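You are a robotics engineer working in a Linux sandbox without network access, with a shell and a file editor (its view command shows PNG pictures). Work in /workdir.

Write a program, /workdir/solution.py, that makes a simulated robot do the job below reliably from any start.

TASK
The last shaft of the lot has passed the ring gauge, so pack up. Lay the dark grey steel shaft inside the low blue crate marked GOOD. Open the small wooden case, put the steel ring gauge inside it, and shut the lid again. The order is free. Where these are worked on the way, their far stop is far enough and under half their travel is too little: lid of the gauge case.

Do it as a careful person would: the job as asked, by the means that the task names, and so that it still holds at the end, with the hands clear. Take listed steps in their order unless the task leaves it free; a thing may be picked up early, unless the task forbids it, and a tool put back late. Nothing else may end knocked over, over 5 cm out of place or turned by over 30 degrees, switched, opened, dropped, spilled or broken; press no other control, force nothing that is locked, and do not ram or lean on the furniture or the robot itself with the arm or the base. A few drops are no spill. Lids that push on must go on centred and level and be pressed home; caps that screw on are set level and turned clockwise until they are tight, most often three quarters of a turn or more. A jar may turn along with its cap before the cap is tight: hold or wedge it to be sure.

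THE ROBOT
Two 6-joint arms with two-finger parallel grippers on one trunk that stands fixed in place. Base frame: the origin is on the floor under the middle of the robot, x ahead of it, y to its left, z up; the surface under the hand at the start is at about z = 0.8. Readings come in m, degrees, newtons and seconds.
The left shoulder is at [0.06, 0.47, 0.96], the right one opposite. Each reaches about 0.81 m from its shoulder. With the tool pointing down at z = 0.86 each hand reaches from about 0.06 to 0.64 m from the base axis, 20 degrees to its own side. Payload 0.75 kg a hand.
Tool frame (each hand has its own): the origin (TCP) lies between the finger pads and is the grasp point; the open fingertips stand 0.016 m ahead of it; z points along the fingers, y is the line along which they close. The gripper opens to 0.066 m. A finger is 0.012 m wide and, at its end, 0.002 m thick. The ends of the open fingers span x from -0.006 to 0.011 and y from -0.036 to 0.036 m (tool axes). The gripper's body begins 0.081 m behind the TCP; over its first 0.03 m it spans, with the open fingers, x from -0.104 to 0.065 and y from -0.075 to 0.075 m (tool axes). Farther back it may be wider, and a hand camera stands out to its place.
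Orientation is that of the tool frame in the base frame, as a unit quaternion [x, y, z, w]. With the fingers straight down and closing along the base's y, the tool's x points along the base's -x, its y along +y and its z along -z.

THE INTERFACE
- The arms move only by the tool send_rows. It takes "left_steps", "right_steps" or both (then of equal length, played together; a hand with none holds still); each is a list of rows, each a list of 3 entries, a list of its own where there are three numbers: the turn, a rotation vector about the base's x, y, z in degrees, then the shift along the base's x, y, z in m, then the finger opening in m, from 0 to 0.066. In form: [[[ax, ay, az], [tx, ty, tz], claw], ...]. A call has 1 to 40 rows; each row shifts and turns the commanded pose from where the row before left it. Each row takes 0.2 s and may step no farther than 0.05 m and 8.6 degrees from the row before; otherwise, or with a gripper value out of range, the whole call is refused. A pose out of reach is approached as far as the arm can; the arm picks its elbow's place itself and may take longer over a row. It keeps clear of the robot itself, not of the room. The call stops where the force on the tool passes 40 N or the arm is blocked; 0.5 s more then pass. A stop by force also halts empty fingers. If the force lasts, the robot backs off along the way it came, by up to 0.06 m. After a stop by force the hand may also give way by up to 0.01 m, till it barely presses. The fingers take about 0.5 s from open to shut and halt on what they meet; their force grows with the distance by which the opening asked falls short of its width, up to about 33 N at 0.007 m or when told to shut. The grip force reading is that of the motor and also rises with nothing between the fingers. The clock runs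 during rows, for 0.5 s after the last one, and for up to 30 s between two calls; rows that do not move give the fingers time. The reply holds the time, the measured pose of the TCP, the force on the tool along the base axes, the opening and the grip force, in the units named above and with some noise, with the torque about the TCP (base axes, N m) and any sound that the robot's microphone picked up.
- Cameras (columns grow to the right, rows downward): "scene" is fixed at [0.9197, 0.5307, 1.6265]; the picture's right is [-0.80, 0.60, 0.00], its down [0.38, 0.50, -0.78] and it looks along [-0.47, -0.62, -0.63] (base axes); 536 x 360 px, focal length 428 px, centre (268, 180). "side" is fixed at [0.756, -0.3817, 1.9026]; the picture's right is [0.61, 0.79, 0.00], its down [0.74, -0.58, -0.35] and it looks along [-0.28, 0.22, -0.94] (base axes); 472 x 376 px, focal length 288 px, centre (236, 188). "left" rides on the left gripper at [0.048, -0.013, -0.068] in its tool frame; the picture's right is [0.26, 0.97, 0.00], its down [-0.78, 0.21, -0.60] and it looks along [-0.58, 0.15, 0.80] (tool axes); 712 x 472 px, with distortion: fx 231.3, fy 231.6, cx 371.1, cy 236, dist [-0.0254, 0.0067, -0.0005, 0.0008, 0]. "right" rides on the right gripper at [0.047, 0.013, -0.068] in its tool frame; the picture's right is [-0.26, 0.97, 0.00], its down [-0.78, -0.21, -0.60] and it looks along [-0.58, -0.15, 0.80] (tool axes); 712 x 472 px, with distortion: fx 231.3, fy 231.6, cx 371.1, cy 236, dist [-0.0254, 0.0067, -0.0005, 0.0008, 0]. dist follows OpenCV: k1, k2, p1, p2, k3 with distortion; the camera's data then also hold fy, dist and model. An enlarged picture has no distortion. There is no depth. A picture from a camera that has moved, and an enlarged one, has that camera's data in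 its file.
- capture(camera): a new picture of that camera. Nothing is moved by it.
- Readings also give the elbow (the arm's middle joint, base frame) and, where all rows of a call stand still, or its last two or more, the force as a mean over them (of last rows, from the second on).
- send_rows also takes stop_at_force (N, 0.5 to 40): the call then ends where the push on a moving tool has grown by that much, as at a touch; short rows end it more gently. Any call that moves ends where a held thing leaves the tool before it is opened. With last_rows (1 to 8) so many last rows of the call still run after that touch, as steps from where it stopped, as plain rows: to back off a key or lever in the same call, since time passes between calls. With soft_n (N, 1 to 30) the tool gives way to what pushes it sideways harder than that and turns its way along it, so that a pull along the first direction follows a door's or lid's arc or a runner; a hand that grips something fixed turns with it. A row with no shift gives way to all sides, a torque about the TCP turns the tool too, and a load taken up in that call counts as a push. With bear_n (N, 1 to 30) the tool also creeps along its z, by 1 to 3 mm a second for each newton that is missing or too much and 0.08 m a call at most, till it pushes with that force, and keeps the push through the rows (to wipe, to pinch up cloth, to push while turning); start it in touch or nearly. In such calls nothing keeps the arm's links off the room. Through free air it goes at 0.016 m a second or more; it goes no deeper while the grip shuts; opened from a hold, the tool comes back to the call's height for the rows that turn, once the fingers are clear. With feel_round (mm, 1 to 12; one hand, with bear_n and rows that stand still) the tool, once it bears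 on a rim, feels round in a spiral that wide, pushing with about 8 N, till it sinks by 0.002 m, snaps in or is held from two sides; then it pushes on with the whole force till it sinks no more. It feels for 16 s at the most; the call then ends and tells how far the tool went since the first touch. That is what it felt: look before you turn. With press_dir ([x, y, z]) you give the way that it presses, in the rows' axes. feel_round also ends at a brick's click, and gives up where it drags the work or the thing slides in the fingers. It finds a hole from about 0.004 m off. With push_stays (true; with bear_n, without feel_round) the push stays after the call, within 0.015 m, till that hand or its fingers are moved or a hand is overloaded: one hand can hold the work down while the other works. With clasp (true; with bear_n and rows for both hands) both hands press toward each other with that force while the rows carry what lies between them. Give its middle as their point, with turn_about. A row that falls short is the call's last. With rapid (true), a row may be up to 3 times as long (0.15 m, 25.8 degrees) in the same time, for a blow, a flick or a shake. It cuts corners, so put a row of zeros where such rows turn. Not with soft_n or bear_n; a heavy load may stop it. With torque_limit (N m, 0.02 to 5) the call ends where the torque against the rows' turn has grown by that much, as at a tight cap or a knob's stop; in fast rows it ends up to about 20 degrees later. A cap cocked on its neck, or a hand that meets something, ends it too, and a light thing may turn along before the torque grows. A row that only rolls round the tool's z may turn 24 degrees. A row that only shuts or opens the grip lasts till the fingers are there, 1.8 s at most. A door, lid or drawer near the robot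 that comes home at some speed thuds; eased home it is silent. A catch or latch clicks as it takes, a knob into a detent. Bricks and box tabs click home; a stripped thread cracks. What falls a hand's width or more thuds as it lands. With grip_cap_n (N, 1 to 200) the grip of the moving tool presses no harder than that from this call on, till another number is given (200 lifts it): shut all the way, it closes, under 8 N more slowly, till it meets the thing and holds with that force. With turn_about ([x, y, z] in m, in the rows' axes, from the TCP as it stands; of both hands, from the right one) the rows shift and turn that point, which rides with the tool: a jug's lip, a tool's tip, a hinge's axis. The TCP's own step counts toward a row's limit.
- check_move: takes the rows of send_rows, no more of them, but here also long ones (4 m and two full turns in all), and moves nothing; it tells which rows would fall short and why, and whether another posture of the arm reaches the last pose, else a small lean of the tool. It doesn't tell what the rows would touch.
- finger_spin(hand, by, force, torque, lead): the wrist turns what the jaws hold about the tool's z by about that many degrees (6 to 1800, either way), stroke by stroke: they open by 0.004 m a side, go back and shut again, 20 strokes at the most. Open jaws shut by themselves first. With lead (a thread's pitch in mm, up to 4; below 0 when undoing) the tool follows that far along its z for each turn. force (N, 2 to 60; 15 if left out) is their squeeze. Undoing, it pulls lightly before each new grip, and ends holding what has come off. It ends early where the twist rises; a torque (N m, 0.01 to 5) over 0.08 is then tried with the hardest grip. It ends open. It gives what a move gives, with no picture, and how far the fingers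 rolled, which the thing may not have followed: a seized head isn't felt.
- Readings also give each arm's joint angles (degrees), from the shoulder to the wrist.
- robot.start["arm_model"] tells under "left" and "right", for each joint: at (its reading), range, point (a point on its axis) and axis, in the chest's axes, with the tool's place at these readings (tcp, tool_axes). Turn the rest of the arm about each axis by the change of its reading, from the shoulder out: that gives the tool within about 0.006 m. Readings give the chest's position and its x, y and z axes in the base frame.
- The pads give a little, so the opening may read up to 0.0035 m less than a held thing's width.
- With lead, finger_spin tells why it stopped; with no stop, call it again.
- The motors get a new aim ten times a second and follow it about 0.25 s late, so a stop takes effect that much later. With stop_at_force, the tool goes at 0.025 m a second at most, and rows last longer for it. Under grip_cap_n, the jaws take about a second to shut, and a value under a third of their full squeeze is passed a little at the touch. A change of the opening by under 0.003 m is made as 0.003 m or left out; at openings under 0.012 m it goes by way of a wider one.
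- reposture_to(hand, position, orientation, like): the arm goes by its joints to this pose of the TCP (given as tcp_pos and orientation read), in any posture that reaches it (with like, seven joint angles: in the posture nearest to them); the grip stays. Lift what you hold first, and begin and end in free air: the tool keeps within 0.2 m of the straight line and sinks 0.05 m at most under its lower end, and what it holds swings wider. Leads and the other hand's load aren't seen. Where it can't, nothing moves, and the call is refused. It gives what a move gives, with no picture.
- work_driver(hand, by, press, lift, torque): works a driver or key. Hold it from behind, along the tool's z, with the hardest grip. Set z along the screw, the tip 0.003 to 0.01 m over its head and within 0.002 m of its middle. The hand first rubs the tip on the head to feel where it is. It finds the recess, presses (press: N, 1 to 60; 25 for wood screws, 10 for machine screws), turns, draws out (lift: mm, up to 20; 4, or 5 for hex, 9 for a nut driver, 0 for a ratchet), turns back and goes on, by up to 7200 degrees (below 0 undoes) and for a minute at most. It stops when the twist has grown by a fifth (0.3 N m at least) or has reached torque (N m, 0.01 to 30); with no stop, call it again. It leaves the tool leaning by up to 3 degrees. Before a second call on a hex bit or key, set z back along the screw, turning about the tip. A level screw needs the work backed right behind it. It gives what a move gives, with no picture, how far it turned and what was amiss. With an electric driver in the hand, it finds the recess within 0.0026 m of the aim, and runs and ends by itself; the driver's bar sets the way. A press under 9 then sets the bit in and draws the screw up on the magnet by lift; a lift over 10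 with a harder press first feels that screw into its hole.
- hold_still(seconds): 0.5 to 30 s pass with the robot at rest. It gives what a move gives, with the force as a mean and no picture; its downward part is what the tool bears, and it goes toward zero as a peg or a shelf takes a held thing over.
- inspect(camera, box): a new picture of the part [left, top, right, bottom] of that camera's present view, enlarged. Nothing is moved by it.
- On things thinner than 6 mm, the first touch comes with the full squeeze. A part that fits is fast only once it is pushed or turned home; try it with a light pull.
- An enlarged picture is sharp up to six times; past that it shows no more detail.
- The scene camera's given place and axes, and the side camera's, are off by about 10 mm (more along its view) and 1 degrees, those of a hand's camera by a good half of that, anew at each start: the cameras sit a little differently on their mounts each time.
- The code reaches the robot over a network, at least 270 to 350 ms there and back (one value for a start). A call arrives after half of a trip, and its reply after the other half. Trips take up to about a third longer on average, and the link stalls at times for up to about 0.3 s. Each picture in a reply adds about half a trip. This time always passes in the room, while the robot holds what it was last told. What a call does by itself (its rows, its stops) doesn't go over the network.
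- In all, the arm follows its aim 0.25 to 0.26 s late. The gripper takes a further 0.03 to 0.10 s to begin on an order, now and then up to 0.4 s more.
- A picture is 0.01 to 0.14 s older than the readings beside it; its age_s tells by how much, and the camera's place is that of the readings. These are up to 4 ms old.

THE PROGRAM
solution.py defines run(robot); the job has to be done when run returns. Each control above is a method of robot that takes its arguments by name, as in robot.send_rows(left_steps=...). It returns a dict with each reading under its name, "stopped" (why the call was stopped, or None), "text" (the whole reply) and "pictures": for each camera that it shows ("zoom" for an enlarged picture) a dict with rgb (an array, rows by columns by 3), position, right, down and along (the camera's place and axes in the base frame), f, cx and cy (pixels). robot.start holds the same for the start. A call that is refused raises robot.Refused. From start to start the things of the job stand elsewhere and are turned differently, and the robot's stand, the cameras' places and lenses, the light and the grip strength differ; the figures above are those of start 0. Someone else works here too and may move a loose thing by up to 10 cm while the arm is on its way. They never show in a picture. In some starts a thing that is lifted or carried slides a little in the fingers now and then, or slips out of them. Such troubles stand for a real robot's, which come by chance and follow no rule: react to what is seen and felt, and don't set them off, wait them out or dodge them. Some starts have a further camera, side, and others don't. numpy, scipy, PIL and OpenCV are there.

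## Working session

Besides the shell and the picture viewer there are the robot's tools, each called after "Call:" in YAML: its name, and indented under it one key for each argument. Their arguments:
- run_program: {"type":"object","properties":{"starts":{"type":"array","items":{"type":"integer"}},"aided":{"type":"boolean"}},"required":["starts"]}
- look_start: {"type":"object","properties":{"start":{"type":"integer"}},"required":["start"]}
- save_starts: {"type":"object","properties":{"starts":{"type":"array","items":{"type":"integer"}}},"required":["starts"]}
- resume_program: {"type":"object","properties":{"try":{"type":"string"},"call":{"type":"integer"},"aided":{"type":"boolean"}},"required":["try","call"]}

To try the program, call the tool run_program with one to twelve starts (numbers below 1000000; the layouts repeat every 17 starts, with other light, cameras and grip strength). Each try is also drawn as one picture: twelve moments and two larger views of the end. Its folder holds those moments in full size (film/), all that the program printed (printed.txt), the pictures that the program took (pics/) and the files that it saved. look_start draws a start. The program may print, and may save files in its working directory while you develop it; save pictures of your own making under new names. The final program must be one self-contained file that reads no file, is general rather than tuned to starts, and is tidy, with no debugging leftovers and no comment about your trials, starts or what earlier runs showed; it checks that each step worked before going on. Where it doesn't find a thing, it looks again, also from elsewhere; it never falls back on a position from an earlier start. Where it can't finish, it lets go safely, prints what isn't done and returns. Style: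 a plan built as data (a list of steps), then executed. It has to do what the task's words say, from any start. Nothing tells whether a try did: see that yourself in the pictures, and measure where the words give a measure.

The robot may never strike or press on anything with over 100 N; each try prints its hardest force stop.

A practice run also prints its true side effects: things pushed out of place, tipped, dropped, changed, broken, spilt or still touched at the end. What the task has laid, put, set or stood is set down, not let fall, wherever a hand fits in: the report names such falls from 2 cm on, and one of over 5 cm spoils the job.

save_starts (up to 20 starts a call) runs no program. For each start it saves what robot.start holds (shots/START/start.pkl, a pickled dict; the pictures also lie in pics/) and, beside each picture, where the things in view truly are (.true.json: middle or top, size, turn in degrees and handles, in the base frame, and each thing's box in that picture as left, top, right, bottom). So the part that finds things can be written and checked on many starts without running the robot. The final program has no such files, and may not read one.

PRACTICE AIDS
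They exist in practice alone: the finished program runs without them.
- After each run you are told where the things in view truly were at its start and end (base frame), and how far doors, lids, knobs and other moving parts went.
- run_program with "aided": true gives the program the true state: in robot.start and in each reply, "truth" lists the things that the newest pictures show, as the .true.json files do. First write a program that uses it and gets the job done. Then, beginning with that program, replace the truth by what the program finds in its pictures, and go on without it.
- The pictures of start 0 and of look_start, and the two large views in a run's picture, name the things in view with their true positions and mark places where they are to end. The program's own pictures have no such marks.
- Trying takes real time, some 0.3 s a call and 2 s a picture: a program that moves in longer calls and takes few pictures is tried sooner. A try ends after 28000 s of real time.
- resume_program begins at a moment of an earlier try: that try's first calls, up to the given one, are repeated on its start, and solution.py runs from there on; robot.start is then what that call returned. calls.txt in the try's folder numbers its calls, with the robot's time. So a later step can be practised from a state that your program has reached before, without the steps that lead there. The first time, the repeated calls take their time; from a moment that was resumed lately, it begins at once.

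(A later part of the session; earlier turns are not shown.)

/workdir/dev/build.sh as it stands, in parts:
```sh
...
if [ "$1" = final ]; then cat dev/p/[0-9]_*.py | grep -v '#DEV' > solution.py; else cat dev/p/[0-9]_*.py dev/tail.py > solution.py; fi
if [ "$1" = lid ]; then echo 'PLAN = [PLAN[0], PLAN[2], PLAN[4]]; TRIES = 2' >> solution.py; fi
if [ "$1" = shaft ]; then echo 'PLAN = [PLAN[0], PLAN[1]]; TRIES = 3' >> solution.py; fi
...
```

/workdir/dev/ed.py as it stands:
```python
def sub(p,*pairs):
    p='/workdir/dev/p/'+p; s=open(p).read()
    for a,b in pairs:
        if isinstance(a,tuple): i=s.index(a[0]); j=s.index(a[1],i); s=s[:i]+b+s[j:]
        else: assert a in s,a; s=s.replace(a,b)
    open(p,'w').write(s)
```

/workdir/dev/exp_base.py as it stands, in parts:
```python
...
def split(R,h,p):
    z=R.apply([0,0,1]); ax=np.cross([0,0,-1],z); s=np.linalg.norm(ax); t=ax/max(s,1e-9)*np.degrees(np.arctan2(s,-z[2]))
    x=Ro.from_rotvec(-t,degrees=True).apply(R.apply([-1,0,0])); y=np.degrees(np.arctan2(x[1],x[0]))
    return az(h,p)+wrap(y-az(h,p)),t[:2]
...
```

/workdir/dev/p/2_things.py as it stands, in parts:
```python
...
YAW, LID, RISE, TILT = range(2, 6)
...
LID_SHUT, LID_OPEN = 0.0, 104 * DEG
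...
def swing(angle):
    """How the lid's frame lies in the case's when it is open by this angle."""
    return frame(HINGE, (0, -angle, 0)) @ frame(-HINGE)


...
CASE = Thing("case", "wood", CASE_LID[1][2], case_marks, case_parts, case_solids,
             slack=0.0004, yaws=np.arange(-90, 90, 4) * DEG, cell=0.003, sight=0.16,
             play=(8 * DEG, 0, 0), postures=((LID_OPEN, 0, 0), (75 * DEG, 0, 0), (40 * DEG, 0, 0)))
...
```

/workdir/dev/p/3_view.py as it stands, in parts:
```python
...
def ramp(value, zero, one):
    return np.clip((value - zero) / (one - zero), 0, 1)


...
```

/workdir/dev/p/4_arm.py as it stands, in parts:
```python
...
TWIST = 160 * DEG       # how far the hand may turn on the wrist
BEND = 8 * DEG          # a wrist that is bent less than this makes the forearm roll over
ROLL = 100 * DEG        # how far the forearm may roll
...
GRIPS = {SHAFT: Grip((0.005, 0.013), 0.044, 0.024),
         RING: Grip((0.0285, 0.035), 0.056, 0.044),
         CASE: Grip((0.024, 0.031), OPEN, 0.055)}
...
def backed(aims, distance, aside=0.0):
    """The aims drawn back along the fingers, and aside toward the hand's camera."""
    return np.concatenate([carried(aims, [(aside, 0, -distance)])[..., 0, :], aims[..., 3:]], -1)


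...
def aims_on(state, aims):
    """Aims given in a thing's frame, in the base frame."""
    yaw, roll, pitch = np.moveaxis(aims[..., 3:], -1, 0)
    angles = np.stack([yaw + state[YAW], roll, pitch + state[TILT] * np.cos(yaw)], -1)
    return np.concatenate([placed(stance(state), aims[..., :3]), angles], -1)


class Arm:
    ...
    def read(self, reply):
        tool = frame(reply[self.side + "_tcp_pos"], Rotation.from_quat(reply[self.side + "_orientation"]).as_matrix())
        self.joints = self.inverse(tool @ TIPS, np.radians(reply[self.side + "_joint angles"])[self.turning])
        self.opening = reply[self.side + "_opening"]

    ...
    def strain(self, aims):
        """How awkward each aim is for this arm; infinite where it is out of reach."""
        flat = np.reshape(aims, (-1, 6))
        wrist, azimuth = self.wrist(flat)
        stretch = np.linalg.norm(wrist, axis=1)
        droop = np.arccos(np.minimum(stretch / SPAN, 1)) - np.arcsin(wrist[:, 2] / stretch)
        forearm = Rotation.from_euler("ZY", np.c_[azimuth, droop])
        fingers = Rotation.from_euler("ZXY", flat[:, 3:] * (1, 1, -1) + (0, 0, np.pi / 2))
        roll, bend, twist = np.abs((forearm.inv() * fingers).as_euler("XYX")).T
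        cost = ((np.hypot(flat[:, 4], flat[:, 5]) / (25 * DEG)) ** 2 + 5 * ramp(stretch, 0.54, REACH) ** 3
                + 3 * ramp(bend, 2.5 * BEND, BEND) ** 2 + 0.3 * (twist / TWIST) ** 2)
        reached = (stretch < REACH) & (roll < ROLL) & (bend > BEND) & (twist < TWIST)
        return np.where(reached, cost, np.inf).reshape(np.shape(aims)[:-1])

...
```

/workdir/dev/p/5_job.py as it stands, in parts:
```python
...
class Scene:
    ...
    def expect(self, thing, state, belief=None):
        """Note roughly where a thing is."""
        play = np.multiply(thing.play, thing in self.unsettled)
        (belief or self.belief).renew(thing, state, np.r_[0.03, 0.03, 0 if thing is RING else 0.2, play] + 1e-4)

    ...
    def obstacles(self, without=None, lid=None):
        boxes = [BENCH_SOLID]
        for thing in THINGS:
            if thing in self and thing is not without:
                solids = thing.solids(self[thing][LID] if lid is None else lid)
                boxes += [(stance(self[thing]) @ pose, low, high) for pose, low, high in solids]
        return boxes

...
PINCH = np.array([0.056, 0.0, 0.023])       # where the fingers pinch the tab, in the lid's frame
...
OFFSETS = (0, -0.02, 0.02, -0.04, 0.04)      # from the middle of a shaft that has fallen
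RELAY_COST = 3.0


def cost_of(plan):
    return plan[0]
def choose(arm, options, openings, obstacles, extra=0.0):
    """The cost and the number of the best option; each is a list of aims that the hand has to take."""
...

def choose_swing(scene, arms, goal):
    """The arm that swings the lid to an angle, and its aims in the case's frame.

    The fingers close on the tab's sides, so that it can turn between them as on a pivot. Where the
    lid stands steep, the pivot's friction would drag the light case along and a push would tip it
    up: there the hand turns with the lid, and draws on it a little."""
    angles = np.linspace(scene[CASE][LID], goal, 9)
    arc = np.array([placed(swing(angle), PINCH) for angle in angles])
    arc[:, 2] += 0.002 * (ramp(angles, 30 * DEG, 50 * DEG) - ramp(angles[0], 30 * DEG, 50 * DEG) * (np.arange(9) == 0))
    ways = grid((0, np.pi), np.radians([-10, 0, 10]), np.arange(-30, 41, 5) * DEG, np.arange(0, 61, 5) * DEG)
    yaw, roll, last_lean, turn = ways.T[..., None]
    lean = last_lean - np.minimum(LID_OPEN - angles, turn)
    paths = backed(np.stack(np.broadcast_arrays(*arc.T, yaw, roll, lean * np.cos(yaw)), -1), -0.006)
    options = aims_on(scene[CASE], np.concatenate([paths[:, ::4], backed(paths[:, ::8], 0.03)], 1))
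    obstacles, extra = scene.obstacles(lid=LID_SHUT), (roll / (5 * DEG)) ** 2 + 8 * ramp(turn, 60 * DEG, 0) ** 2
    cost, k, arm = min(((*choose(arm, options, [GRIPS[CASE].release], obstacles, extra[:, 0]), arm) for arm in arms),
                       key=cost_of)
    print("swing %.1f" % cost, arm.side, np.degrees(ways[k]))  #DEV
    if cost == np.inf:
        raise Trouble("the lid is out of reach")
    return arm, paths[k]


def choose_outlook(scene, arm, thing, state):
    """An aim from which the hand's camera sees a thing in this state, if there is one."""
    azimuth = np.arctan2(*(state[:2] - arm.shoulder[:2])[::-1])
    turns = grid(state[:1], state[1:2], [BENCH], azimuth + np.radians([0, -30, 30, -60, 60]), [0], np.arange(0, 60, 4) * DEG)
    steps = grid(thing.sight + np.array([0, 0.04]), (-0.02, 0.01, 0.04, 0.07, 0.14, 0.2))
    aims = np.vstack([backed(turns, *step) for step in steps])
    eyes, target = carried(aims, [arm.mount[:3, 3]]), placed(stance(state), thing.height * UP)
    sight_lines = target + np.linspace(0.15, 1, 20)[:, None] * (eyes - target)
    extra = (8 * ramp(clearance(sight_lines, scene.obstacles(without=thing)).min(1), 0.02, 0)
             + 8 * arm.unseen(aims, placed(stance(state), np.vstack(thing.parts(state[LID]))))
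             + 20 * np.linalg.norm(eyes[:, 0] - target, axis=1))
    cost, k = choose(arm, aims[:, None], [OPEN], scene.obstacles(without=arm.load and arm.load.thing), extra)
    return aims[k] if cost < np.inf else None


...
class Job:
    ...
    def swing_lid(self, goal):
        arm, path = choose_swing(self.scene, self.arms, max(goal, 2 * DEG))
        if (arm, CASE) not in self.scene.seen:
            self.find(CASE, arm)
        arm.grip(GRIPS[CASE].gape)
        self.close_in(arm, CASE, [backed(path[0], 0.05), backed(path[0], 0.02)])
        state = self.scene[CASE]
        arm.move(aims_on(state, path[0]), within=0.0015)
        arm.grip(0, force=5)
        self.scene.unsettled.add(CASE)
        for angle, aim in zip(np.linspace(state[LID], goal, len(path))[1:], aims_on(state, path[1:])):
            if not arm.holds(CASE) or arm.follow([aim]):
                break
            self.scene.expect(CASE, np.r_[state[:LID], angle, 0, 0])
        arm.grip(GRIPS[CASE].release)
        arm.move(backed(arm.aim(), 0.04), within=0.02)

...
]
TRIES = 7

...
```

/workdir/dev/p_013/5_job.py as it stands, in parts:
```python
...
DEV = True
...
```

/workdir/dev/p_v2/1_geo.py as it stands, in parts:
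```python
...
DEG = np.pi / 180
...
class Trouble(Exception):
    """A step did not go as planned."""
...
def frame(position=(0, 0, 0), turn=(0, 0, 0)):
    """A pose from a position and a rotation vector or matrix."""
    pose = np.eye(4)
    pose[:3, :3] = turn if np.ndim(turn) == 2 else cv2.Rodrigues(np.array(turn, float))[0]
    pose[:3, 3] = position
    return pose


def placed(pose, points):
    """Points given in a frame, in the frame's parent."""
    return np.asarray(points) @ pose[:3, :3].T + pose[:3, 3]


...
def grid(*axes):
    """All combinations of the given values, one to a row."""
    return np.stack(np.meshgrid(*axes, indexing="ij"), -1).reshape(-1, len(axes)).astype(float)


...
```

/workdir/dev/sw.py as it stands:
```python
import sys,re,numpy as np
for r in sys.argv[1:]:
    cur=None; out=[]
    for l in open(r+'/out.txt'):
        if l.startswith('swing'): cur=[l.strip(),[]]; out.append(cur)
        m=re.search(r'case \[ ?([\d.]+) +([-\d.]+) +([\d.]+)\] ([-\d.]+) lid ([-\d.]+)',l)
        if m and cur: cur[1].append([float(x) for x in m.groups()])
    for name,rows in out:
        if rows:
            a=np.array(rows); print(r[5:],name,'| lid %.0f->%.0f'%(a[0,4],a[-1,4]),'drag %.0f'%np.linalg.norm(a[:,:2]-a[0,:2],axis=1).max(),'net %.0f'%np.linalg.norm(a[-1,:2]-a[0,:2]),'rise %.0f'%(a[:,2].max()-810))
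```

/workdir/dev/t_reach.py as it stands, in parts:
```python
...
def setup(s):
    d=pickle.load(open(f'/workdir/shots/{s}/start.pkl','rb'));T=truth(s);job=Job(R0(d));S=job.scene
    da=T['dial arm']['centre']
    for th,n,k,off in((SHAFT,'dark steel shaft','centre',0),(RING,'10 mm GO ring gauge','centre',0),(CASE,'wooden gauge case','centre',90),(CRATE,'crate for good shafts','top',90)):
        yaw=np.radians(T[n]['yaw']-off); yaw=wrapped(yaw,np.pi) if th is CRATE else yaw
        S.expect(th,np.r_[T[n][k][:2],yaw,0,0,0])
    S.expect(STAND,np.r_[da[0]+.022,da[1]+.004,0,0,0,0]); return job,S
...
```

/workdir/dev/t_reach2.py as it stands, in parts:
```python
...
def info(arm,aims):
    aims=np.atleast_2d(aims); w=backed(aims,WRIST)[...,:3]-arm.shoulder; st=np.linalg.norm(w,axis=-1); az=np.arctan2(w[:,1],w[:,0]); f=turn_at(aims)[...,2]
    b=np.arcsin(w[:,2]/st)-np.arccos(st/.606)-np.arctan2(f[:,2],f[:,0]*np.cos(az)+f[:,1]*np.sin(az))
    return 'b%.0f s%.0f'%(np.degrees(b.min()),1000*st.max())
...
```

```bash
cd /workdir; export OMP_NUM_THREADS=1 OPENBLAS_NUM_THREADS=1; python3 - <<'E'
exec(open('/workdir/dev/ed.py').read())
sub('5_job.py',
(("def choose_swing(scene, arms, goal):","def choose_outlook"),'''def choose_stroke(scene, arm, angles):
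    """The cost of swinging the lid through some angles, and the aims for them in the case's frame.

    The fingers close on the tab's sides, so that it can turn between them as on a pivot. Where the
    lid stands steep, the pivot's friction would drag the light case along and a push would tip it
    up: there the hand turns with the lid, and draws on it a little."""
    arc = np.array([placed(swing(angle), PINCH) for angle in angles])
    arc[1:, 2] += 0.002 * ramp(angles[1:], 30 * DEG, 50 * DEG)
    yaw, roll, lean = grid((0, np.pi), np.radians([-10, 0, 10]), np.arange(-70, 41, 3) * DEG).T[..., None]
    pitch = (lean + np.maximum(angles - STEEP, 0)) * np.cos(yaw)
    paths = backed(np.stack(np.broadcast_arrays(*arc.T, yaw, roll, pitch), -1), -0.006)
    options = aims_on(scene[CASE], np.concatenate([paths, backed(paths[:, [0, -1]], 0.03)], 1))
    cost, k = choose(arm, options, [GRIPS[CASE].release], scene.obstacles(lid=LID_SHUT), (roll[:, 0] / (5 * DEG)) ** 2)
    return cost, paths[k]


def choose_swing(scene, arms, goal):
    """The arm, the lid's angles and the aims of a stroke toward a goal.

    It ends at a halt on the way if the wrist cannot turn with the lid so far in one go."""
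    start, strokes = scene[CASE][LID], []
    halts = [halt for halt in HALTS if min(start, goal) + 8 * DEG < halt < max(start, goal) - 8 * DEG]
    for arm, end in product(arms, [goal, *halts]):
        angles = np.linspace(start, end, int(abs(end - start) / (13 * DEG)) + 2)
        cost, path = choose_stroke(scene, arm, angles)
        strokes.append((cost + 2 * (end != goal) + abs(max(goal, STEEP) - max(end, STEEP)) / (10 * DEG), arm, angles, path))
    cost, *stroke = min(strokes, key=cost_of)
    print("swing %.1f" % cost, stroke[0].side, np.degrees(stroke[1][[0, -1]]), np.degrees(stroke[2][[0, -1], 3:]).ravel())  #DEV
    if cost == np.inf:
        raise Trouble("the lid is out of reach")
    return stroke


'''),
("""RELAY_COST = 3.0
""","""RELAY_COST = 3.0
STEEP = 62 * DEG                            # beyond this angle the hand turns with the lid
HALTS = np.radians([76, 83, 90])            # where the lid may be let go for a new grip
"""),
("        arm, path = choose_swing(self.scene, self.arms, max(goal, 2 * DEG))","        arm, angles, path = choose_swing(self.scene, self.arms, max(goal, 2 * DEG))"),
("zip(np.linspace(state[LID], goal, len(path))[1:], aims_on","zip(angles[1:], aims_on"))
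E
cat > /tmp/a.py <<'E'
import sys; sys.argv=sys.argv[:1]; exec(open('/workdir/dev/t_reach2.py').read())
for s in range(17):
    job,S=setup(s); o='%2d'%s
    for goal in (LID_OPEN,2*DEG):
        while abs(S[CASE][LID]-goal)>3*DEG:
            with contextlib.redirect_stdout(io.StringIO()) as f: arm,ang,path=choose_swing(S,job.arms,goal)
            o+=' | %s %s %.0f>%.0f lean %.0f..%.0f r%.0f %s'%(f.getvalue().split()[1],arm.side[0],*np.degrees(ang[[0,-1]]),*np.degrees(path[[0,-1],5]*np.cos(path[0,3])),path[0,4]/DEG,info(arm,aims_on(S[CASE],path)))
            S.expect(CASE,np.r_[S[CASE][:3],ang[-1],0,0])
    print(o)
E
time python3 /tmp/a.py
```

```text
 0 | 1.0 l 0>104 lean -22..20 r0 b38 s509 | 0.9 l 104>2 lean 20..-22 r0 b38 s509
 1 | 1.5 l 0>104 lean -16..26 r0 b46 s550 | 1.2 l 104>2 lean 26..-16 r0 b45 s549
 2 | 2.9 l 0>104 lean -7..35 r0 b51 s570 | 2.7 l 104>2 lean 35..-7 r0 b50 s570
 3 | 1.0 l 0>104 lean -22..20 r0 b42 s520 | 0.9 l 104>2 lean 20..-22 r0 b43 s519
 4 | 0.9 l 0>104 lean -22..20 r0 b66 s510 | 0.8 l 104>2 lean 20..-22 r0 b65 s510
 5 | 6.1 l 0>76 lean -25..-11 r0 b25 s555 | 3.3 l 76>104 lean -44..-16 r0 b17 s583 | 6.5 l 104>90 lean -19..-33 r0 b39 s572 | 4.7 l 90>76 lean -15..-29 r0 b42 s564 | 1.0 l 76>2 lean -11..-25 r0 b25 s555
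 6 | 1.4 l 0>104 lean -19..23 r0 b38 s537 | 1.1 l 104>2 lean 26..-16 r0 b34 s527
 7 | 1.1 l 0>104 lean -19..23 r0 b53 s541 | 0.9 l 104>2 lean 23..-19 r0 b52 s541
 8 | 0.9 l 0>104 lean -22..20 r0 b61 s540 | 0.8 l 104>2 lean 20..-22 r0 b61 s540
 9 | 2.0 l 0>104 lean -34..8 r0 b59 s567 | 1.9 l 104>2 lean 8..-34 r0 b59 s566
10 | 1.2 l 0>104 lean -25..17 r0 b24 s534 | 0.9 l 104>2 lean 20..-22 r0 b28 s541
11 | 6.7 l 0>104 lean 8..50 r0 b4 s553 | 4.2 l 104>76 lean 20..-8 r0 b47 s554 | 2.9 l 76>2 lean 25..11 r0 b43 s542
12 | 1.4 l 0>104 lean -19..23 r0 b77 s550 | 1.1 l 104>2 lean 20..-22 r0 b79 s552
13 | 2.0 l 0>104 lean -13..29 r0 b34 s495 | 2.0 l 104>2 lean 29..-13 r0 b34 s494
14 | 4.0 l 0>104 lean -49..-7 r0 b25 s575 | 4.1 l 104>2 lean -7..-49 r0 b26 s575
15 | 5.4 l 0>83 lean -22..-1 r0 b23 s544 | 1.3 l 83>104 lean -28..-7 r0 b38 s556 | 5.0 l 104>76 lean -4..-32 r0 b31 s566 | 0.6 l 76>2 lean -5..-19 r0 b28 s517
16 | 1.3 l 0>104 lean -28..14 r0 b54 s551 | 1.2 l 104>2 lean 17..-25 r0 b55 s555
real	0m8.486s
user	0m8.201s
sys	0m0.092s
```

```bash
cd /workdir; python3 - <<'E'
exec(open('/workdir/dev/ed.py').read())
sub('4_arm.py',("+ 3 * ramp(bend, 2.5 * BEND, BEND) ** 2 + 0.3 * (twist / TWIST) ** 2)","+ 3 * ramp(bend, 2.5 * BEND, BEND) ** 2 + 2 * (roll / ROLL) ** 8 + 0.3 * (twist / TWIST) ** 2)"))
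sub('5_job.py',("TRIES = 7","TRIES = 8"))
E
sed -i 's/PLAN\[4\]\]; TRIES = 2/PLAN[4]]; TRIES = 4/' dev/build.sh; bash dev/build.sh lid
```

```text
1453 solution.py
```

Call:
run_program:
  starts: [209,219,22,215,218]
  aided: true

```text
start 209: the program ran to its end; ended at 170 s after 91 calls; force stops 0; side effects: none; picture: runs/024_start209/film.png
truly, at the start (base frame, m): dark steel shaft middle [0.329, -0.269, 0.805], turned 32.0 degrees; crate for good shafts top [0.73, -0.32, 0.814], turned -90.0 degrees; lid of the gauge case middle [0.434, 0.073, 0.824], turned to -0.0 degrees (shut 0.0, open 105.0); 10 mm GO ring gauge middle [0.353, -0.147, 0.805], turned -68.0 degrees; gauge case top [0.435, 0.073, 0.806], turned -136.0 degrees; wooden gauge case middle [0.435, 0.073, 0.81], turned -136.0 degrees; dial needle middle [0.564, 0.02, 0.931], turned to -0.1 degrees (shut 0.0, open 576.0); dial arm middle [0.588, 0.016, 0.925], turned to -0.0 degrees (shut 0.0, open 100.0); dial plunger middle [0.575, 0.02, 0.874], slid to -0.0 (shut 0.0, open 0.008)
truly, at the end (base frame, m): dark steel shaft middle [0.329, -0.269, 0.805], turned 32.0 degrees; crate for good shafts top [0.73, -0.32, 0.814], turned -90.0 degrees; lid of the gauge case middle [0.434, 0.073, 0.824], turned to -0.0 degrees (shut 0.0, open 105.0); 10 mm GO ring gauge middle [0.353, -0.147, 0.805], turned -68.0 degrees; gauge case top [0.435, 0.072, 0.806], turned -137.0 degrees; wooden gauge case middle [0.435, 0.072, 0.81], turned -137.0 degrees; dial needle middle [0.564, 0.02, 0.931], turned to -0.1 degrees (shut 0.0, open 576.0); dial arm middle [0.588, 0.016, 0.925], turned to -0.0 degrees (shut 0.0, open 100.0); dial plunger middle [0.575, 0.02, 0.874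], slid to -0.0 (shut 0.0, open 0.008); reject crate middle [0.62, -0.64, 0.837], turned -90.0 degrees; sliding jaw of the caliper middle [0.775, 0.096, 0.805], slid to 0.02 (shut 0.0, open 0.13); vernier caliper middle [0.765, 0.052, 0.804], turned -90.0 degrees
truly, parts that move: lid of the gauge case turns from 0 (shut) to 105 (open) degrees: -0 at the start, -0 to 105 on the way, -0 at the end; dial needle turns from 0 (shut) to 576 (open) degrees: -0.1 at the start, -0.1 to -0.1 on the way, -0.1 at the end; dial arm turns from 0 (shut) to 100 (open) degrees: -0 at the start, -0 to -0 on the way, -0 at the end; dial plunger slides from 0 (shut) to 8 (open) mm: -0 at the start, -0 to -0 on the way, -0 at the end; sliding jaw of the caliper slides from 0 (shut) to 130 (open) mm: 20 at the start, 20 to 20 on the way, 20 at the end

start 219: the program ran to its end; ended at 161 s after 87 calls; force stops 0; side effects: none; picture: runs/024_start219/film.png
truly, at the start (base frame, m): dark steel shaft middle [0.395, -0.095, 0.805], turned -72.0 degrees; crate for good shafts top [0.73, -0.32, 0.814], turned -90.0 degrees; lid of the gauge case middle [0.453, 0.189, 0.824], turned to -0.0 degrees (shut 0.0, open 105.0); 10 mm GO ring gauge middle [0.309, -0.001, 0.805], turned 10.0 degrees; gauge case top [0.454, 0.189, 0.806], turned -124.0 degrees; dial needle middle [0.564, 0.02, 0.931], turned to -0.1 degrees (shut 0.0, open 576.0); wooden gauge case middle [0.454, 0.189, 0.81], turned -124.0 degrees; dial arm middle [0.588, 0.016, 0.925], turned to -0.0 degrees (shut 0.0, open 100.0); dial plunger middle [0.575, 0.02, 0.874], slid to -0.0 (shut 0.0, open 0.008)
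truly, at the end (base frame, m): dark steel shaft middle [0.395, -0.095, 0.805], turned -72.0 degrees; crate for good shafts top [0.73, -0.32, 0.814], turned -90.0 degrees; lid of the gauge case middle [0.452, 0.189, 0.824], turned to -0.0 degrees (shut 0.0, open 105.0); 10 mm GO ring gauge middle [0.309, -0.001, 0.805], turned 10.0 degrees; gauge case top [0.452, 0.189, 0.806], turned -124.0 degrees; wooden gauge case middle [0.452, 0.189, 0.81], turned -124.0 degrees; dial needle middle [0.564, 0.02, 0.931], turned to -0.1 degrees (shut 0.0, open 576.0); dial arm middle [0.588, 0.016, 0.925], turned to -0.0 degrees (shut 0.0, open 100.0); dial plunger middle [0.575, 0.02, 0.874], slid to -0.0 (shut 0.0, open 0.008); sliding jaw of the caliper middle [0.775, 0.096, 0.805], slid to 0.02 (shut 0.0, open 0.13); steel shaft middle [0.651, 0.444, 0.805], turned -180.0 degrees; steel shaft middle [0.659, 0.454, 0.805], turned -180.0 degrees; vernier caliper middle [0.765, 0.052, 0.804], turned -90.0 degrees; red-marked steel shaft middle [0.662, 0.465, 0.805], turned -180.0 degrees; steel shaft middle [0.647, 0.475, 0.805], turned 180.0 degrees; steel shaft middle [0.662, 0.486, 0.805], turned -180.0 degrees
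truly, parts that move: lid of the gauge case turns from 0 (shut) to 105 (open) degrees: -0 at the start, -0 to 105 on the way, -0 at the end; dial needle turns from 0 (shut) to 576 (open) degrees: -0.1 at the start, -0.1 to -0.1 on the way, -0.1 at the end; dial arm turns from 0 (shut) to 100 (open) degrees: -0 at the start, -0 to -0 on the way, -0 at the end; dial plunger slides from 0 (shut) to 8 (open) mm: -0 at the start, -0 to -0 on the way, -0 at the end; right bench drawer slides from 0 (shut) to 340 (open) mm: 0 at the start, 0 to 0 on the way, 0 at the end; sliding jaw of the caliper slides from 0 (shut) to 130 (open) mm: 20 at the start, 20 to 20 on the way, 20 at the end

start 22: the program ran to its end; ended at 183 s after 98 calls; force stops 0; side effects: none; picture: runs/024_start22/film.png
truly, at the start (base frame, m): dark steel shaft middle [0.329, -0.269, 0.805], turned 32.0 degrees; crate for good shafts top [0.73, -0.32, 0.814], turned -90.0 degrees; lid of the gauge case middle [0.434, 0.073, 0.824], turned to -0.0 degrees (shut 0.0, open 105.0); 10 mm GO ring gauge middle [0.353, -0.147, 0.805], turned -68.0 degrees; gauge case top [0.435, 0.073, 0.806], turned -136.0 degrees; wooden gauge case middle [0.435, 0.073, 0.81], turned -136.0 degrees; dial needle middle [0.564, 0.02, 0.931], turned to -0.1 degrees (shut 0.0, open 576.0); dial arm middle [0.588, 0.016, 0.925], turned to -0.0 degrees (shut 0.0, open 100.0); dial plunger middle [0.575, 0.02, 0.874], slid to -0.0 (shut 0.0, open 0.008)
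truly, at the end (base frame, m): dark steel shaft middle [0.329, -0.269, 0.805], turned 32.0 degrees; crate for good shafts top [0.73, -0.32, 0.814], turned -90.0 degrees; lid of the gauge case middle [0.433, 0.075, 0.824], turned to -0.0 degrees (shut 0.0, open 105.0); 10 mm GO ring gauge middle [0.353, -0.147, 0.805], turned -68.0 degrees; gauge case top [0.433, 0.075, 0.806], turned -134.0 degrees; wooden gauge case middle [0.433, 0.075, 0.81], turned -134.0 degrees; dial arm middle [0.588, 0.016, 0.925], turned to -0.0 degrees (shut 0.0, open 100.0); sliding jaw of the caliper middle [0.775, 0.096, 0.805], slid to 0.02 (shut 0.0, open 0.13); vernier caliper middle [0.765, 0.052, 0.804], turned -90.0 degrees; reject crate middle [0.62, -0.64, 0.837], turned -90.0 degrees
truly, parts that move: lid of the gauge case turns from 0 (shut) to 105 (open) degrees: -0 at the start, -0 to 105 on the way, -0 at the end; dial needle turns from 0 (shut) to 576 (open) degrees: -0.1 at the start, -0.1 to -0.1 on the way, -0.1 at the end; dial arm turns from 0 (shut) to 100 (open) degrees: -0 at the start, -0 to -0 on the way, -0 at the end; dial plunger slides from 0 (shut) to 8 (open) mm: -0 at the start, -0 to -0 on the way, -0 at the end; right bench drawer slides from 0 (shut) to 340 (open) mm: 0 at the start, 0 to 0 on the way, 0 at the end; sliding jaw of the caliper slides from 0 (shut) to 130 (open) mm: 20 at the start, 20 to 20 on the way, 20 at the end

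start 215: the program ran to its end; ended at 134 s after 73 calls; force stops 0; side effects: none; picture: runs/024_start215/film.png
truly, at the start (base frame, m): dark steel shaft middle [0.344, -0.114, 0.805], turned -130.0 degrees; crate for good shafts top [0.78, -0.32, 0.814], turned -90.0 degrees; lid of the gauge case middle [0.455, 0.127, 0.824], turned to -0.0 degrees (shut 0.0, open 105.0); 10 mm GO ring gauge middle [0.465, -0.186, 0.805], turned 143.0 degrees; gauge case top [0.454, 0.127, 0.806], turned 67.0 degrees; wooden gauge case middle [0.454, 0.127, 0.81], turned 67.0 degrees; dial arm middle [0.638, 0.016, 0.925], turned to -0.0 degrees (shut 0.0, open 100.0); dial plunger middle [0.625, 0.02, 0.874], slid to -0.0 (shut 0.0, open 0.008)
truly, at the end (base frame, m): dark steel shaft middle [0.344, -0.114, 0.805], turned -130.0 degrees; crate for good shafts top [0.78, -0.32, 0.814], turned -90.0 degrees; lid of the gauge case middle [0.448, 0.132, 0.824], turned to -0.0 degrees (shut 0.0, open 105.0); 10 mm GO ring gauge middle [0.465, -0.186, 0.805], turned 143.0 degrees; gauge case top [0.447, 0.132, 0.806], turned 66.0 degrees; wooden gauge case middle [0.447, 0.132, 0.81], turned 66.0 degrees; dial needle middle [0.614, 0.02, 0.931], turned to -0.1 degrees (shut 0.0, open 576.0); dial arm middle [0.638, 0.016, 0.925], turned to -0.0 degrees (shut 0.0, open 100.0); dial plunger middle [0.625, 0.02, 0.874], slid to -0.0 (shut 0.0, open 0.008); right bench drawer middle [0.442, -0.48, 0.652], slid to 0.0 (shut 0.0, open 0.34); sliding jaw of the caliper middle [0.825, 0.096, 0.805], slid to 0.02 (shut 0.0, open 0.13); vernier caliper middle [0.815, 0.052, 0.804], turned -90.0 degrees; reject crate middle [0.67, -0.64, 0.837], turned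 -90.0 degrees
truly, parts that move: lid of the gauge case turns from 0 (shut) to 105 (open) degrees: -0 at the start, -0 to 105 on the way, -0 at the end; dial arm turns from 0 (shut) to 100 (open) degrees: -0 at the start, -0 to -0 on the way, -0 at the end; dial plunger slides from 0 (shut) to 8 (open) mm: -0 at the start, -0 to -0 on the way, -0 at the end; right bench drawer slides from 0 (shut) to 340 (open) mm: 0 at the start, 0 to 0 on the way, 0 at the end; sliding jaw of the caliper slides from 0 (shut) to 130 (open) mm: 20 at the start, 20 to 20 on the way, 20 at the end; dial needle turns from 0 (shut) to 576 (open) degrees: -0.1 at the start, -0.1 to -0.1 on the way, -0.1 at the end

start 218: the program ran to its end; ended at 117 s after 56 calls; force stops 0; side effects: none; picture: runs/024_start218/film.png
truly, at the start (base frame, m): dark steel shaft middle [0.31, -0.173, 0.805], turned 90.0 degrees; crate for good shafts top [0.741, -0.258, 0.814], turned 86.0 degrees; lid of the gauge case middle [0.444, 0.122, 0.824], turned to -0.0 degrees (shut 0.0, open 105.0); 10 mm GO ring gauge middle [0.447, -0.109, 0.805], turned 99.0 degrees; gauge case top [0.445, 0.122, 0.806], turned -82.0 degrees; wooden gauge case middle [0.445, 0.122, 0.81], turned -82.0 degrees; dial needle middle [0.614, 0.07, 0.931], turned to -0.1 degrees (shut 0.0, open 576.0); dial arm middle [0.638, 0.066, 0.925], turned to -0.0 degrees (shut 0.0, open 100.0); dial plunger middle [0.625, 0.07, 0.874], slid to -0.0 (shut 0.0, open 0.008); steel shaft middle [0.566, -0.247, 0.819], turned 86.0 degrees; steel shaft middle [0.577, -0.248, 0.819], turned 86.0 degrees; steel shaft middle [0.587, -0.248, 0.819], turned 86.0 degrees
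truly, at the end (base frame, m): dark steel shaft middle [0.31, -0.173, 0.805], turned 90.0 degrees; crate for good shafts top [0.741, -0.258, 0.814], turned 86.0 degrees; lid of the gauge case middle [0.435, 0.12, 0.824], turned to -0.0 degrees (shut 0.0, open 105.0); 10 mm GO ring gauge middle [0.447, -0.109, 0.805], turned 99.0 degrees; gauge case top [0.435, 0.12, 0.806], turned -82.0 degrees; wooden gauge case middle [0.435, 0.12, 0.81], turned -82.0 degrees; dial needle middle [0.614, 0.07, 0.931], turned to -0.1 degrees (shut 0.0, open 576.0); dial arm middle [0.638, 0.066, 0.925], turned to -0.0 degrees (shut 0.0, open 100.0); dial plunger middle [0.625, 0.07, 0.874], slid to -0.0 (shut 0.0, open 0.008); steel shaft middle [0.566, -0.247, 0.819], turned 86.0 degrees; steel shaft middle [0.577, -0.248, 0.819], turned 86.0 degrees; steel shaft middle [0.587, -0.248, 0.819], turned 86.0 degrees; right bench drawer middle [0.443, -0.43, 0.652], slid to 0.0 (shut 0.0, open 0.34); sliding jaw of the caliper middle [0.825, 0.146, 0.805], slid to 0.02 (shut 0.0, open 0.13); vernier caliper middle [0.815, 0.102, 0.804], turned -90.0 degrees; reject crate middle [0.67, -0.59, 0.837], turned -90.0 degrees
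truly, parts that move: lid of the gauge case turns from 0 (shut) to 105 (open) degrees: -0 at the start, -0 to 105 on the way, -0 at the end; dial needle turns from 0 (shut) to 576 (open) degrees: -0.1 at the start, -0.1 to -0.1 on the way, -0.1 at the end; dial arm turns from 0 (shut) to 100 (open) degrees: -0 at the start, -0 to -0 on the way, -0 at the end; dial plunger slides from 0 (shut) to 8 (open) mm: -0 at the start, -0 to -0 on the way, -0 at the end; right bench drawer slides from 0 (shut) to 340 (open) mm: 0 at the start, 0 to 0 on the way, 0 at the end; sliding jaw of the caliper slides from 0 (shut) to 130 (open) mm: 20 at the start, 20 to 20 on the way, 20 at the end
```

```bash
cd /workdir; python3 dev/sw.py runs/024_*; grep -h "WRIST\|!" runs/024_*/out.txt | cut -c1-150; cat runs/024_start22/out.txt | grep "^M#\|^swing\|STEP" | cut -c1-140
```

```text
024_start209 swing 6.1 left [ 0. 76.] [180.   0.  25. 180.   0.  11.] | lid 11->78 drag 3 net 1 rise 1
024_start209 swing 3.1 left [ 76.9 104. ] [180.    0.   43.1 180.    0.   16. ] | lid 87->104 drag 4 net 4 rise 2
024_start209 swing 7.1 left [107.6  83. ] [180.    0.   18.4 180.    0.   43. ] | lid 93->85 drag 1 net 1 rise 4
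024_start209 swing 2.5 left [84.  2.] [180.   0.   9. 180.   0.  31.] | lid 77->-0 drag 13 net 1 rise 18
024_start215 swing 7.5 left [ -0. 104.] [ 0.  0.  8.  0.  0. 50.] | lid 9->105 drag 5 net 4 rise 3
024_start215 swing 4.0 left [103.7  76. ] [ 0.   0.  19.7  0.   0.  -8. ] | lid 96->77 drag 1 net 1 rise 1
024_start215 swing 2.9 left [76.6  2. ] [ 0.   0.  25.6  0.   0.  11. ] | lid 66->2 drag 4 net 3 rise 0
024_start218 swing 4.1 left [  0. 104.] [180.   0.  49. 180.   0.   7.] | lid 12->104 drag 5 net 4 rise 1
024_start218 swing 4.7 left [107.7   2. ] [180.    0.    6.3 180.    0.   52. ] | lid 93->49 drag 8 net 8 rise 2
024_start219 swing 5.2 left [-0. 90.] [180.   0.  28. 180.   0.  -0.] | lid 11->89 drag 4 net 2 rise 1
024_start219 swing 0.9 left [ 90.5 104. ] [180.    0.   23.5 180.    0.   10. ] | lid 95->102 drag 0 net 0 rise 0
024_start219 swing 5.7 left [107.6  76. ] [180.    0.    6.4 180.    0.   38. ] | lid 93->76 drag 2 net 2 rise 2
024_start219 swing 0.6 left [75.2  2. ] [180.    0.    5.8 180.    0.   19. ] | lid 62->3 drag 11 net 2 rise 1
024_start22 swing 6.1 left [-0. 76.] [180.   0.  25. 180.   0.  11.] | lid 11->78 drag 2 net 1 rise 1
024_start22 swing 2.7 left [ 78.8 104. ] [180.    0.   41.2 180.    0.   16. ] | lid 88->102 drag 0 net 0 rise 0
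024_start22 swing 6.9 left [107.6  90. ] [180.    0.   18.4 180.    0.   36. ] | lid 98->92 drag 1 net 1 rise 3
024_start22 swing 5.4 left [96.2 76. ] [180.    0.   14.8 180.    0.   35. ] | lid 84->75 drag 0 net 0 rise 0
024_start22 swing 0.8 left [76.6  2. ] [180.    0.    7.4 180.    0.   22. ] | lid 68->4 drag 9 net 1 rise 4
STEP look over the bench
M#5_1 r crate free 1.00 at [ 722.6 -314.4] yaw 1.2 off [-7.4  5.6] 1.2 dz -2.7
M#5_2 r crate free 1.00 at [ 722.1 -311.8] yaw 1.5 off [-7.9  8.2] 1.5 dz -2.7
STEP open the case
M#6_1 l case free 0.80 at [437.4  77. ] yaw -44.1 lid -0.0 off [2.4 4. ] -178.1 truelid -0.0 dz -3.9
M#6_2 l case free 0.80 at [436.8  75.6] yaw -44.2 lid -0.0 off [1.8 2.6] -178.2 truelid -0.0 dz -3.9
M#6_3 l case free 1.00 at [437.3  79.6] yaw 136.5 lid -0.0 off [2.3 6.6] 2.5 truelid -0.0 dz -4.0
M#6_4 l case free 1.00 at [437.   79.3] yaw 136.5 lid -0.0 off [2.  6.3] 2.5 truelid -0.0 dz -4.0
swing 6.1 left [-0. 76.] [180.   0.  25. 180.   0.  11.]
M#7_1 l case stay 0.96 at [439.5  80.2] yaw 136.0 lid -0.0 off [4.5 7.2] 2.0 truelid -0.0 dz -0.2
M#8_1 l case stay 0.94 at [440.3  79.3] yaw 135.7 lid -0.0 off [5.3 6.3] 1.7 truelid -0.0 dz -0.2
M#9_1 l case stay 0.88 at [438.1  82.7] yaw 136.8 lid 78.8 off [5.1 7.7] 1.8 truelid 77.9 dz -0.1
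swing 2.7 left [ 78.8 104. ] [180.    0.   41.2 180.    0.   16. ]
M#10_1 l case stay 0.85 at [439.2  81.7] yaw 136.6 lid 78.5 off [6.2 6.7] 1.6 truelid 77.9 dz 0.7
M#11_1 l case stay 0.83 at [439.5  81.6] yaw 136.5 lid 78.4 off [6.5 6.6] 1.5 truelid 77.9 dz -0.1
M#11_2 l case free 0.81 at [439.2  81.3] yaw 136.5 lid 77.9 off [6.2 6.3] 1.5 truelid 77.9 dz -0.3
M#11_3 l case free 0.13 at [523.   71.2] yaw 76.5 lid 75.5 off [90.  -3.8] -58.5 truelid 77.9 dz -13.3
M#12_1 l case stay 0.95 at [438.7  82.3] yaw 136.7 lid 107.6 off [5.7 7.3] 1.7 truelid 105.0 dz -0.8
STEP shut the case
M#13_1 l case stay 0.91 at [438.1  82.2] yaw 136.6 lid 107.6 off [5.1 7.2] 1.6 truelid 105.0 dz 0.4
swing 6.9 left [107.6  90. ] [180.    0.   18.4 180.    0.   36. ]
M#14_1 l case stay 0.85 at [437.2  82.9] yaw 136.6 lid 106.9 off [4.2 7.9] 1.6 truelid 105.0 dz 1.4
M#15_1 l case stay 0.84 at [437.2  82.9] yaw 136.6 lid 106.4 off [4.2 7.9] 1.6 truelid 105.0 dz -0.5
M#15_2 l case free 0.86 at [438.6  81.6] yaw 136.6 lid 105.2 off [5.6 6.6] 1.6 truelid 105.0 dz -0.2
M#15_3 l case free 0.16 at [545.5 102. ] yaw 47.0 lid 110.2 off [112.5  27. ] -88.0 truelid 105.0 dz -7.9
M#16_1 l case stay 0.95 at [437.9  81.6] yaw 136.4 lid 96.2 off [3.9 7.6] 1.4 truelid 94.6 dz -0.4
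swing 5.4 left [96.2 76. ] [180.    0.   14.8 180.    0.   35. ]
M#17_1 l case stay 0.86 at [437.8  81.8] yaw 136.4 lid 95.5 off [3.8 7.8] 1.4 truelid 94.6 dz 1.2
M#18_1 l case stay 0.85 at [438.1  81.4] yaw 136.4 lid 95.2 off [4.1 7.4] 1.4 truelid 94.6 dz 0.0
M#18_2 l case free 0.84 at [439.5  80. ] yaw 136.4 lid 94.4 off [5.5 6. ] 1.4 truelid 94.6 dz 0.2
M#18_3 l case free 0.13 at [532.1 100.8] yaw 46.7 lid 105.6 off [98.1 26.8] -88.3 truelid 94.6 dz 3.5
M#19_1 l case stay 0.91 at [436.5  83.4] yaw 136.2 lid 76.6 off [ 2.5 10.4] 1.2 truelid 75.2 dz -1.1
swing 0.8 left [76.6  2. ] [180.    0.    7.4 180.    0.   22. ]
M#20_1 l case stay 1.00 at [436.9  82.9] yaw 136.2 lid 76.3 off [2.9 9.9] 1.2 truelid 75.2 dz -1.1
M#21_1 l case stay 0.89 at [437.1  82.5] yaw 136.3 lid 76.2 off [3.1 9.5] 1.3 truelid 75.2 dz -0.1
M#22_1 l case stay 1.00 at [436.6  83.1] yaw 136.9 lid -0.5 off [3.6 8.1] 0.9 truelid -0.0 dz 1.2
M#22_2 l case free 0.79 at [437.4  82.6] yaw 316.8 lid 0.2 off [4.4 7.6] -179.2 truelid -0.0 dz 2.3
```

```bash
cd /workdir; grep -A22 "^swing 2.5" runs/024_start209/out.txt | cut -c1-170; grep -A26 "^swing 4.7" runs/024_start218/out.txt | cut -c1-170;  grep -A16 "^swing 0.6" runs/024_start219/out.txt | cut -c1-170
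```

```text
swing 2.5 left [84.  2.] [180.   0.   9. 180.   0.  31.]
  grip l (0.066,) op 65.9 gf 0.0 F [12 -9  5] [456 120 955 | -105 -1 12] 
  t136 c70 l -> [467 60 964 | 314 0 9] e [ 0.2  0.  -0.6] F [-24  25 -11] op 65.9   
M#17_1 l case stay 0.86 at [446.1  81.9] yaw 133.3 lid 83.6 off [7.1 8.9] 0.3 truelid 82.9 dz -0.9
  t138 c72 l -> [470 56 935 | 313 0 9] e [ 0.4  2.1 -8.1] F [ 12 -13   7] op 65.9   
  t139 c73 l -> [470 56 935 | -47 0 9] e [-0.8 -2.2  6. ] F [ 20 -19   2] op 65.9   
  t140 c74 l -> [470 56 935 | -47 0 9] e [1.5 1.  0.9] F [ 24 -24   7] op 65.9   
M#18_1 l case stay 0.93 at [446.8  80.9] yaw 133.2 lid 83.2 off [7.8 7.9] 0.2 truelid 82.9 dz -0.3
  t143 c76 l -> [473 53 915 | 313 0 9] e [-2.  -0.7  2. ] F [ 5 -5  7] op 65.9   
  t144 c77 l -> [473 53 915 | -47 0 9] e [ 1.2  1.3 -1.8] F [-20  19  -5] op 65.9   
  t145 c78 l -> [473 53 915 | -47 0 9] e [-1.  -1.4 -4.7] F [ 17 -17   0] op 65.9   
  grip l (0,) op 27.6 gf 6.8 F [ 7 -6  0] [473 53 909 | -47 0 9] 
   MOVED gauge case [439.  73. 810.] -> [438.  74. 814.] yaw -138.0 -138.0 t 151.3
  t151 c80 l -> [460 67 914 | 313 0 21] e [ 0.8 -0.4  1.3] F [ 18 -19   0] op 27.6  case [438.  74. 814.] -138.0 lid 77.2 
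  t153 c81 l -> [448 80 906 | 313 0 31] e [0.5 0.3 3.3] F [ 16 -17  -2] op 27.7  case [438.  75. 814.] -138.0 lid 66.3 
   MOVED gauge case [438.  74. 814.] -> [430.  84. 810.] yaw -138.0 -138.0 t 154.4
  t154 c82 l -> [436 93 895 | 313 0 31] e [-0.3  0.2  2.2] F [ 14 -13  -1] op 27.7  case [430.  84. 810.] -138.0 lid 56.2 
   MOVED gauge case [430.  84. 810.] -> [431.  82. 815.] yaw -138.0 -138.0 t 156.4
  t156 c83 l -> [426 103 879 | 313 0 31] e [ 1.2 -1.4  6.8] F [ 8 -8 -2] op 27.7  case [431.  82. 815.] -138.0 lid 38.4 
   MOVED gauge case [431.  82. 815.] -> [436.  77. 828.] yaw -138.0 -137.0 t 157.9
  t158 c84 l -> [418 111 861 | 313 0 31] e [-1.6  0.2 -3.1] F [3 0 9] op 27.9  case [436.  77. 828.] -137.0 lid -0.0 
   MOVED gauge case [436.  77. 828.] -> [437.  76. 810.] yaw -137.0 -138.0 t 159.2
  t159 c85 l -> [413 117 842 | 313 0 31] e [-0.1  0.1 -0.5] F [ 2 -4  6] op 27.9  case [437.  76. 810.] -138.0 lid 11.5 
swing 4.7 left [107.7   2. ] [180.    0.    6.3 180.    0.   52. ]
  grip l (0.066,) op 66.0 gf 0.1 F [ 9 -8  3] [431 121 958 | -44 0 0] 
  t78 c36 l -> [511 124 959 | 367 0 6] e [-0.5  1.1 -0.7] F [-23  18  -9] op 66.0   
M#11_1 l case stay 0.84 at [436.3 115.8] yaw 187.5 lid 107.2 off [-6.7 -3.2] -0.5 truelid 105.0 dz 1.5
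M#11_2 l case free 0.88 at [440.4 116.6] yaw 187.4 lid 104.6 off [-2.6 -2.4] -0.6 truelid 105.0 dz 1.8
  search case 0.69 [495. 168.] 113 108
M#11_3 l case free 0.15 at [482.4 165.6] yaw 123.7 lid 104.6 off [39.4 46.6] -64.3 truelid 105.0 dz 2.6
  t81 c38 l -> [517 127 929 | 367 0 6] e [-1.3  1.6 -9.2] F [ 16 -13   4] op 66.0   
  t82 c39 l -> [517 127 929 | 7 0 6] e [ 0.8 -2.5  9.7] F [-4  4 -6] op 66.0   
  t84 c40 l -> [517 127 929 | 7 0 6] e [ 0.2  1.7 -5. ] F [ 25 -21   4] op 66.0   
M#12_1 l case stay 0.84 at [440.7 117.1] yaw 187.3 lid 104.6 off [-2.3 -1.9] -0.7 truelid 105.0 dz 0.1
M#12_2 l case free 0.84 at [440.9 117.4] yaw 187.3 lid 104.6 off [-2.1 -1.6] -0.7 truelid 105.0 dz 0.1
  search case 0.66 [497. 183.] 113 105
M#12_3 l case free 0.12 at [497.3 171.7] yaw 118.2 lid 96.2 off [54.3 52.7] -69.8 truelid 105.0 dz -1.4
  t87 c42 l -> [519 127 909 | 367 0 6] e [-0.2 -0.4  1.5] F [ 7 -6  5] op 66.0   
  t88 c43 l -> [519 127 909 | 7 0 6] e [-0.3 -1.8  3.7] F [-16  13  -4] op 66.0   
  t89 c44 l -> [519 127 909 | 7 0 6] e [ 0.3  0.6 -2.6] F [ 24 -21   5] op 66.0   
  grip l (0,) op 27.6 gf 6.2 F [12 -9  2] [520 129 906 | 8 -0 6] 
  t95 c46 l -> [501 125 916 | 367 0 18] e [-1.8  0.5 -2.3] F [ 17 -16   0] op 27.6  case [443. 120. 811.] -82.0 lid 92.6 
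  t97 c47 l -> [481 122 918 | 367 0 30] e [-0.5 -0.8  0.7] F [ 14 -16  -2] op 27.6  case [441. 119. 812.] -82.0 lid 83.7 
  t98 c48 l -> [462 120 915 | 367 0 42] e [-0.1 -0.1  2. ] F [ 10 -16  -3] op 27.6  case [439. 120. 812.] -82.0 lid 73.3 
   MOVED gauge case [442. 119. 810.] -> [436. 120. 811.] yaw -82.0 -82.0 t 100.0
  t100 c49 l -> [444 117 908 | 367 0 52] e [ 0.3 -0.2  2. ] F [ 2 -2  4] op 27.4  case [436. 120. 811.] -82.0 lid 61.8 
  t102 c50 l -> [427 115 896 | 367 0 52] e [-0.4  0.2  1.8] F [ 1 -2  5] op 26.0  case [435. 121. 810.] -82.0 lid 49.1 
  t104 c51 l -> [412 113 881 | 367 0 52] e [-0.2  0.2 -0.3] F [ 0  4 -1] op 2.2   STOP stopped in row 3 (left hand): the held thing left the tool; the commanded pose is n
  grip l (0.055,) op 55.2 gf 0.1 F [-2  2 -6] [412 114 880 | 8 0 52] 
  t108 c53 l -> [380 110 905 | 8 0 52] e [ 0.6 -1.7  6.4] F [  7 -13  -6] op 55.2   
swing 0.6 left [75.2  2. ] [180.    0.    5.8 180.    0.   19. ]
  grip l (0.066,) op 66.0 gf 0.0 F [-1  0  0] [464 191 959 | -96 -0 0] 
  t133 c70 l -> [472 173 962 | 324 0 6] e [-1.5  1.6 -4.2] F [14 -8  1] op 66.0   
M#17_1 l case stay 0.97 at [458.5 182.9] yaw 144.4 lid 75.0 off [ 5.5 -4.1] -1.6 truelid 74.5 dz -0.3
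  t135 c72 l -> [475 171 932 | 324 0 6] e [0.9 0.2 3.6] F [ 2 -1  6] op 66.0   
M#18_1 l case stay 0.92 at [458.5 183.2] yaw 144.4 lid 75.0 off [ 5.5 -3.8] -1.6 truelid 74.5 dz -0.2
  t138 c74 l -> [477 170 912 | 324 0 6] e [-1.3  1.4 -1.4] F [2 0 6] op 66.0   
  t139 c75 l -> [477 170 912 | -36 0 6] e [ 0.6 -0.5 -0.5] F [-18  14  -4] op 66.0   
  grip l (0,) op 27.6 gf 6.6 F [-5  4  0] [478 169 913 | -36 -0 6] 
  t145 c77 l -> [461 181 908 | 324 0 18] e [-1.  -0.7 -3.6] F [ 17 -11   0] op 27.6  case [452. 187. 811.] -124.0 lid 62.2 
   MOVED gauge case [454. 189. 810.] -> [445. 196. 810.] yaw -124.0 -125.0 t 146.6
  t147 c78 l -> [447 192 896 | 324 0 19] e [0.2 1.4 2.2] F [13 -9  0] op 27.6  case [445. 196. 810.] -125.0 lid 56.2 
  t148 c79 l -> [434 201 881 | 324 0 19] e [0.2 0.1 3.6] F [12 -8  0] op 27.8  case [446. 193. 811.] -124.0 lid 42.4 
   MOVED gauge case [445. 196. 810.] -> [450. 188. 810.] yaw -124.0 -125.0 t 149.7
  t150 c80 l -> [424 208 862 | 324 0 19] e [-0.9 -1.6 -0.9] F [2 0 8] op 27.8  case [450. 188. 810.] -125.0 lid 26.0 
  t151 c81 l -> [418 212 842 | 324 0 19] e [-0.5 -0.3 -0.6] F [ 0 -3  7] op 27.8  case [451. 189. 810.] -125.0 lid 13.9 
  t153 c82 l -> [415 215 821 | 324 0 19] e [ 0.7 -0.6  2.1] F [ 1 -2  8] op 27.8  case [452. 189. 810.] -125.0 lid 2.8 
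```

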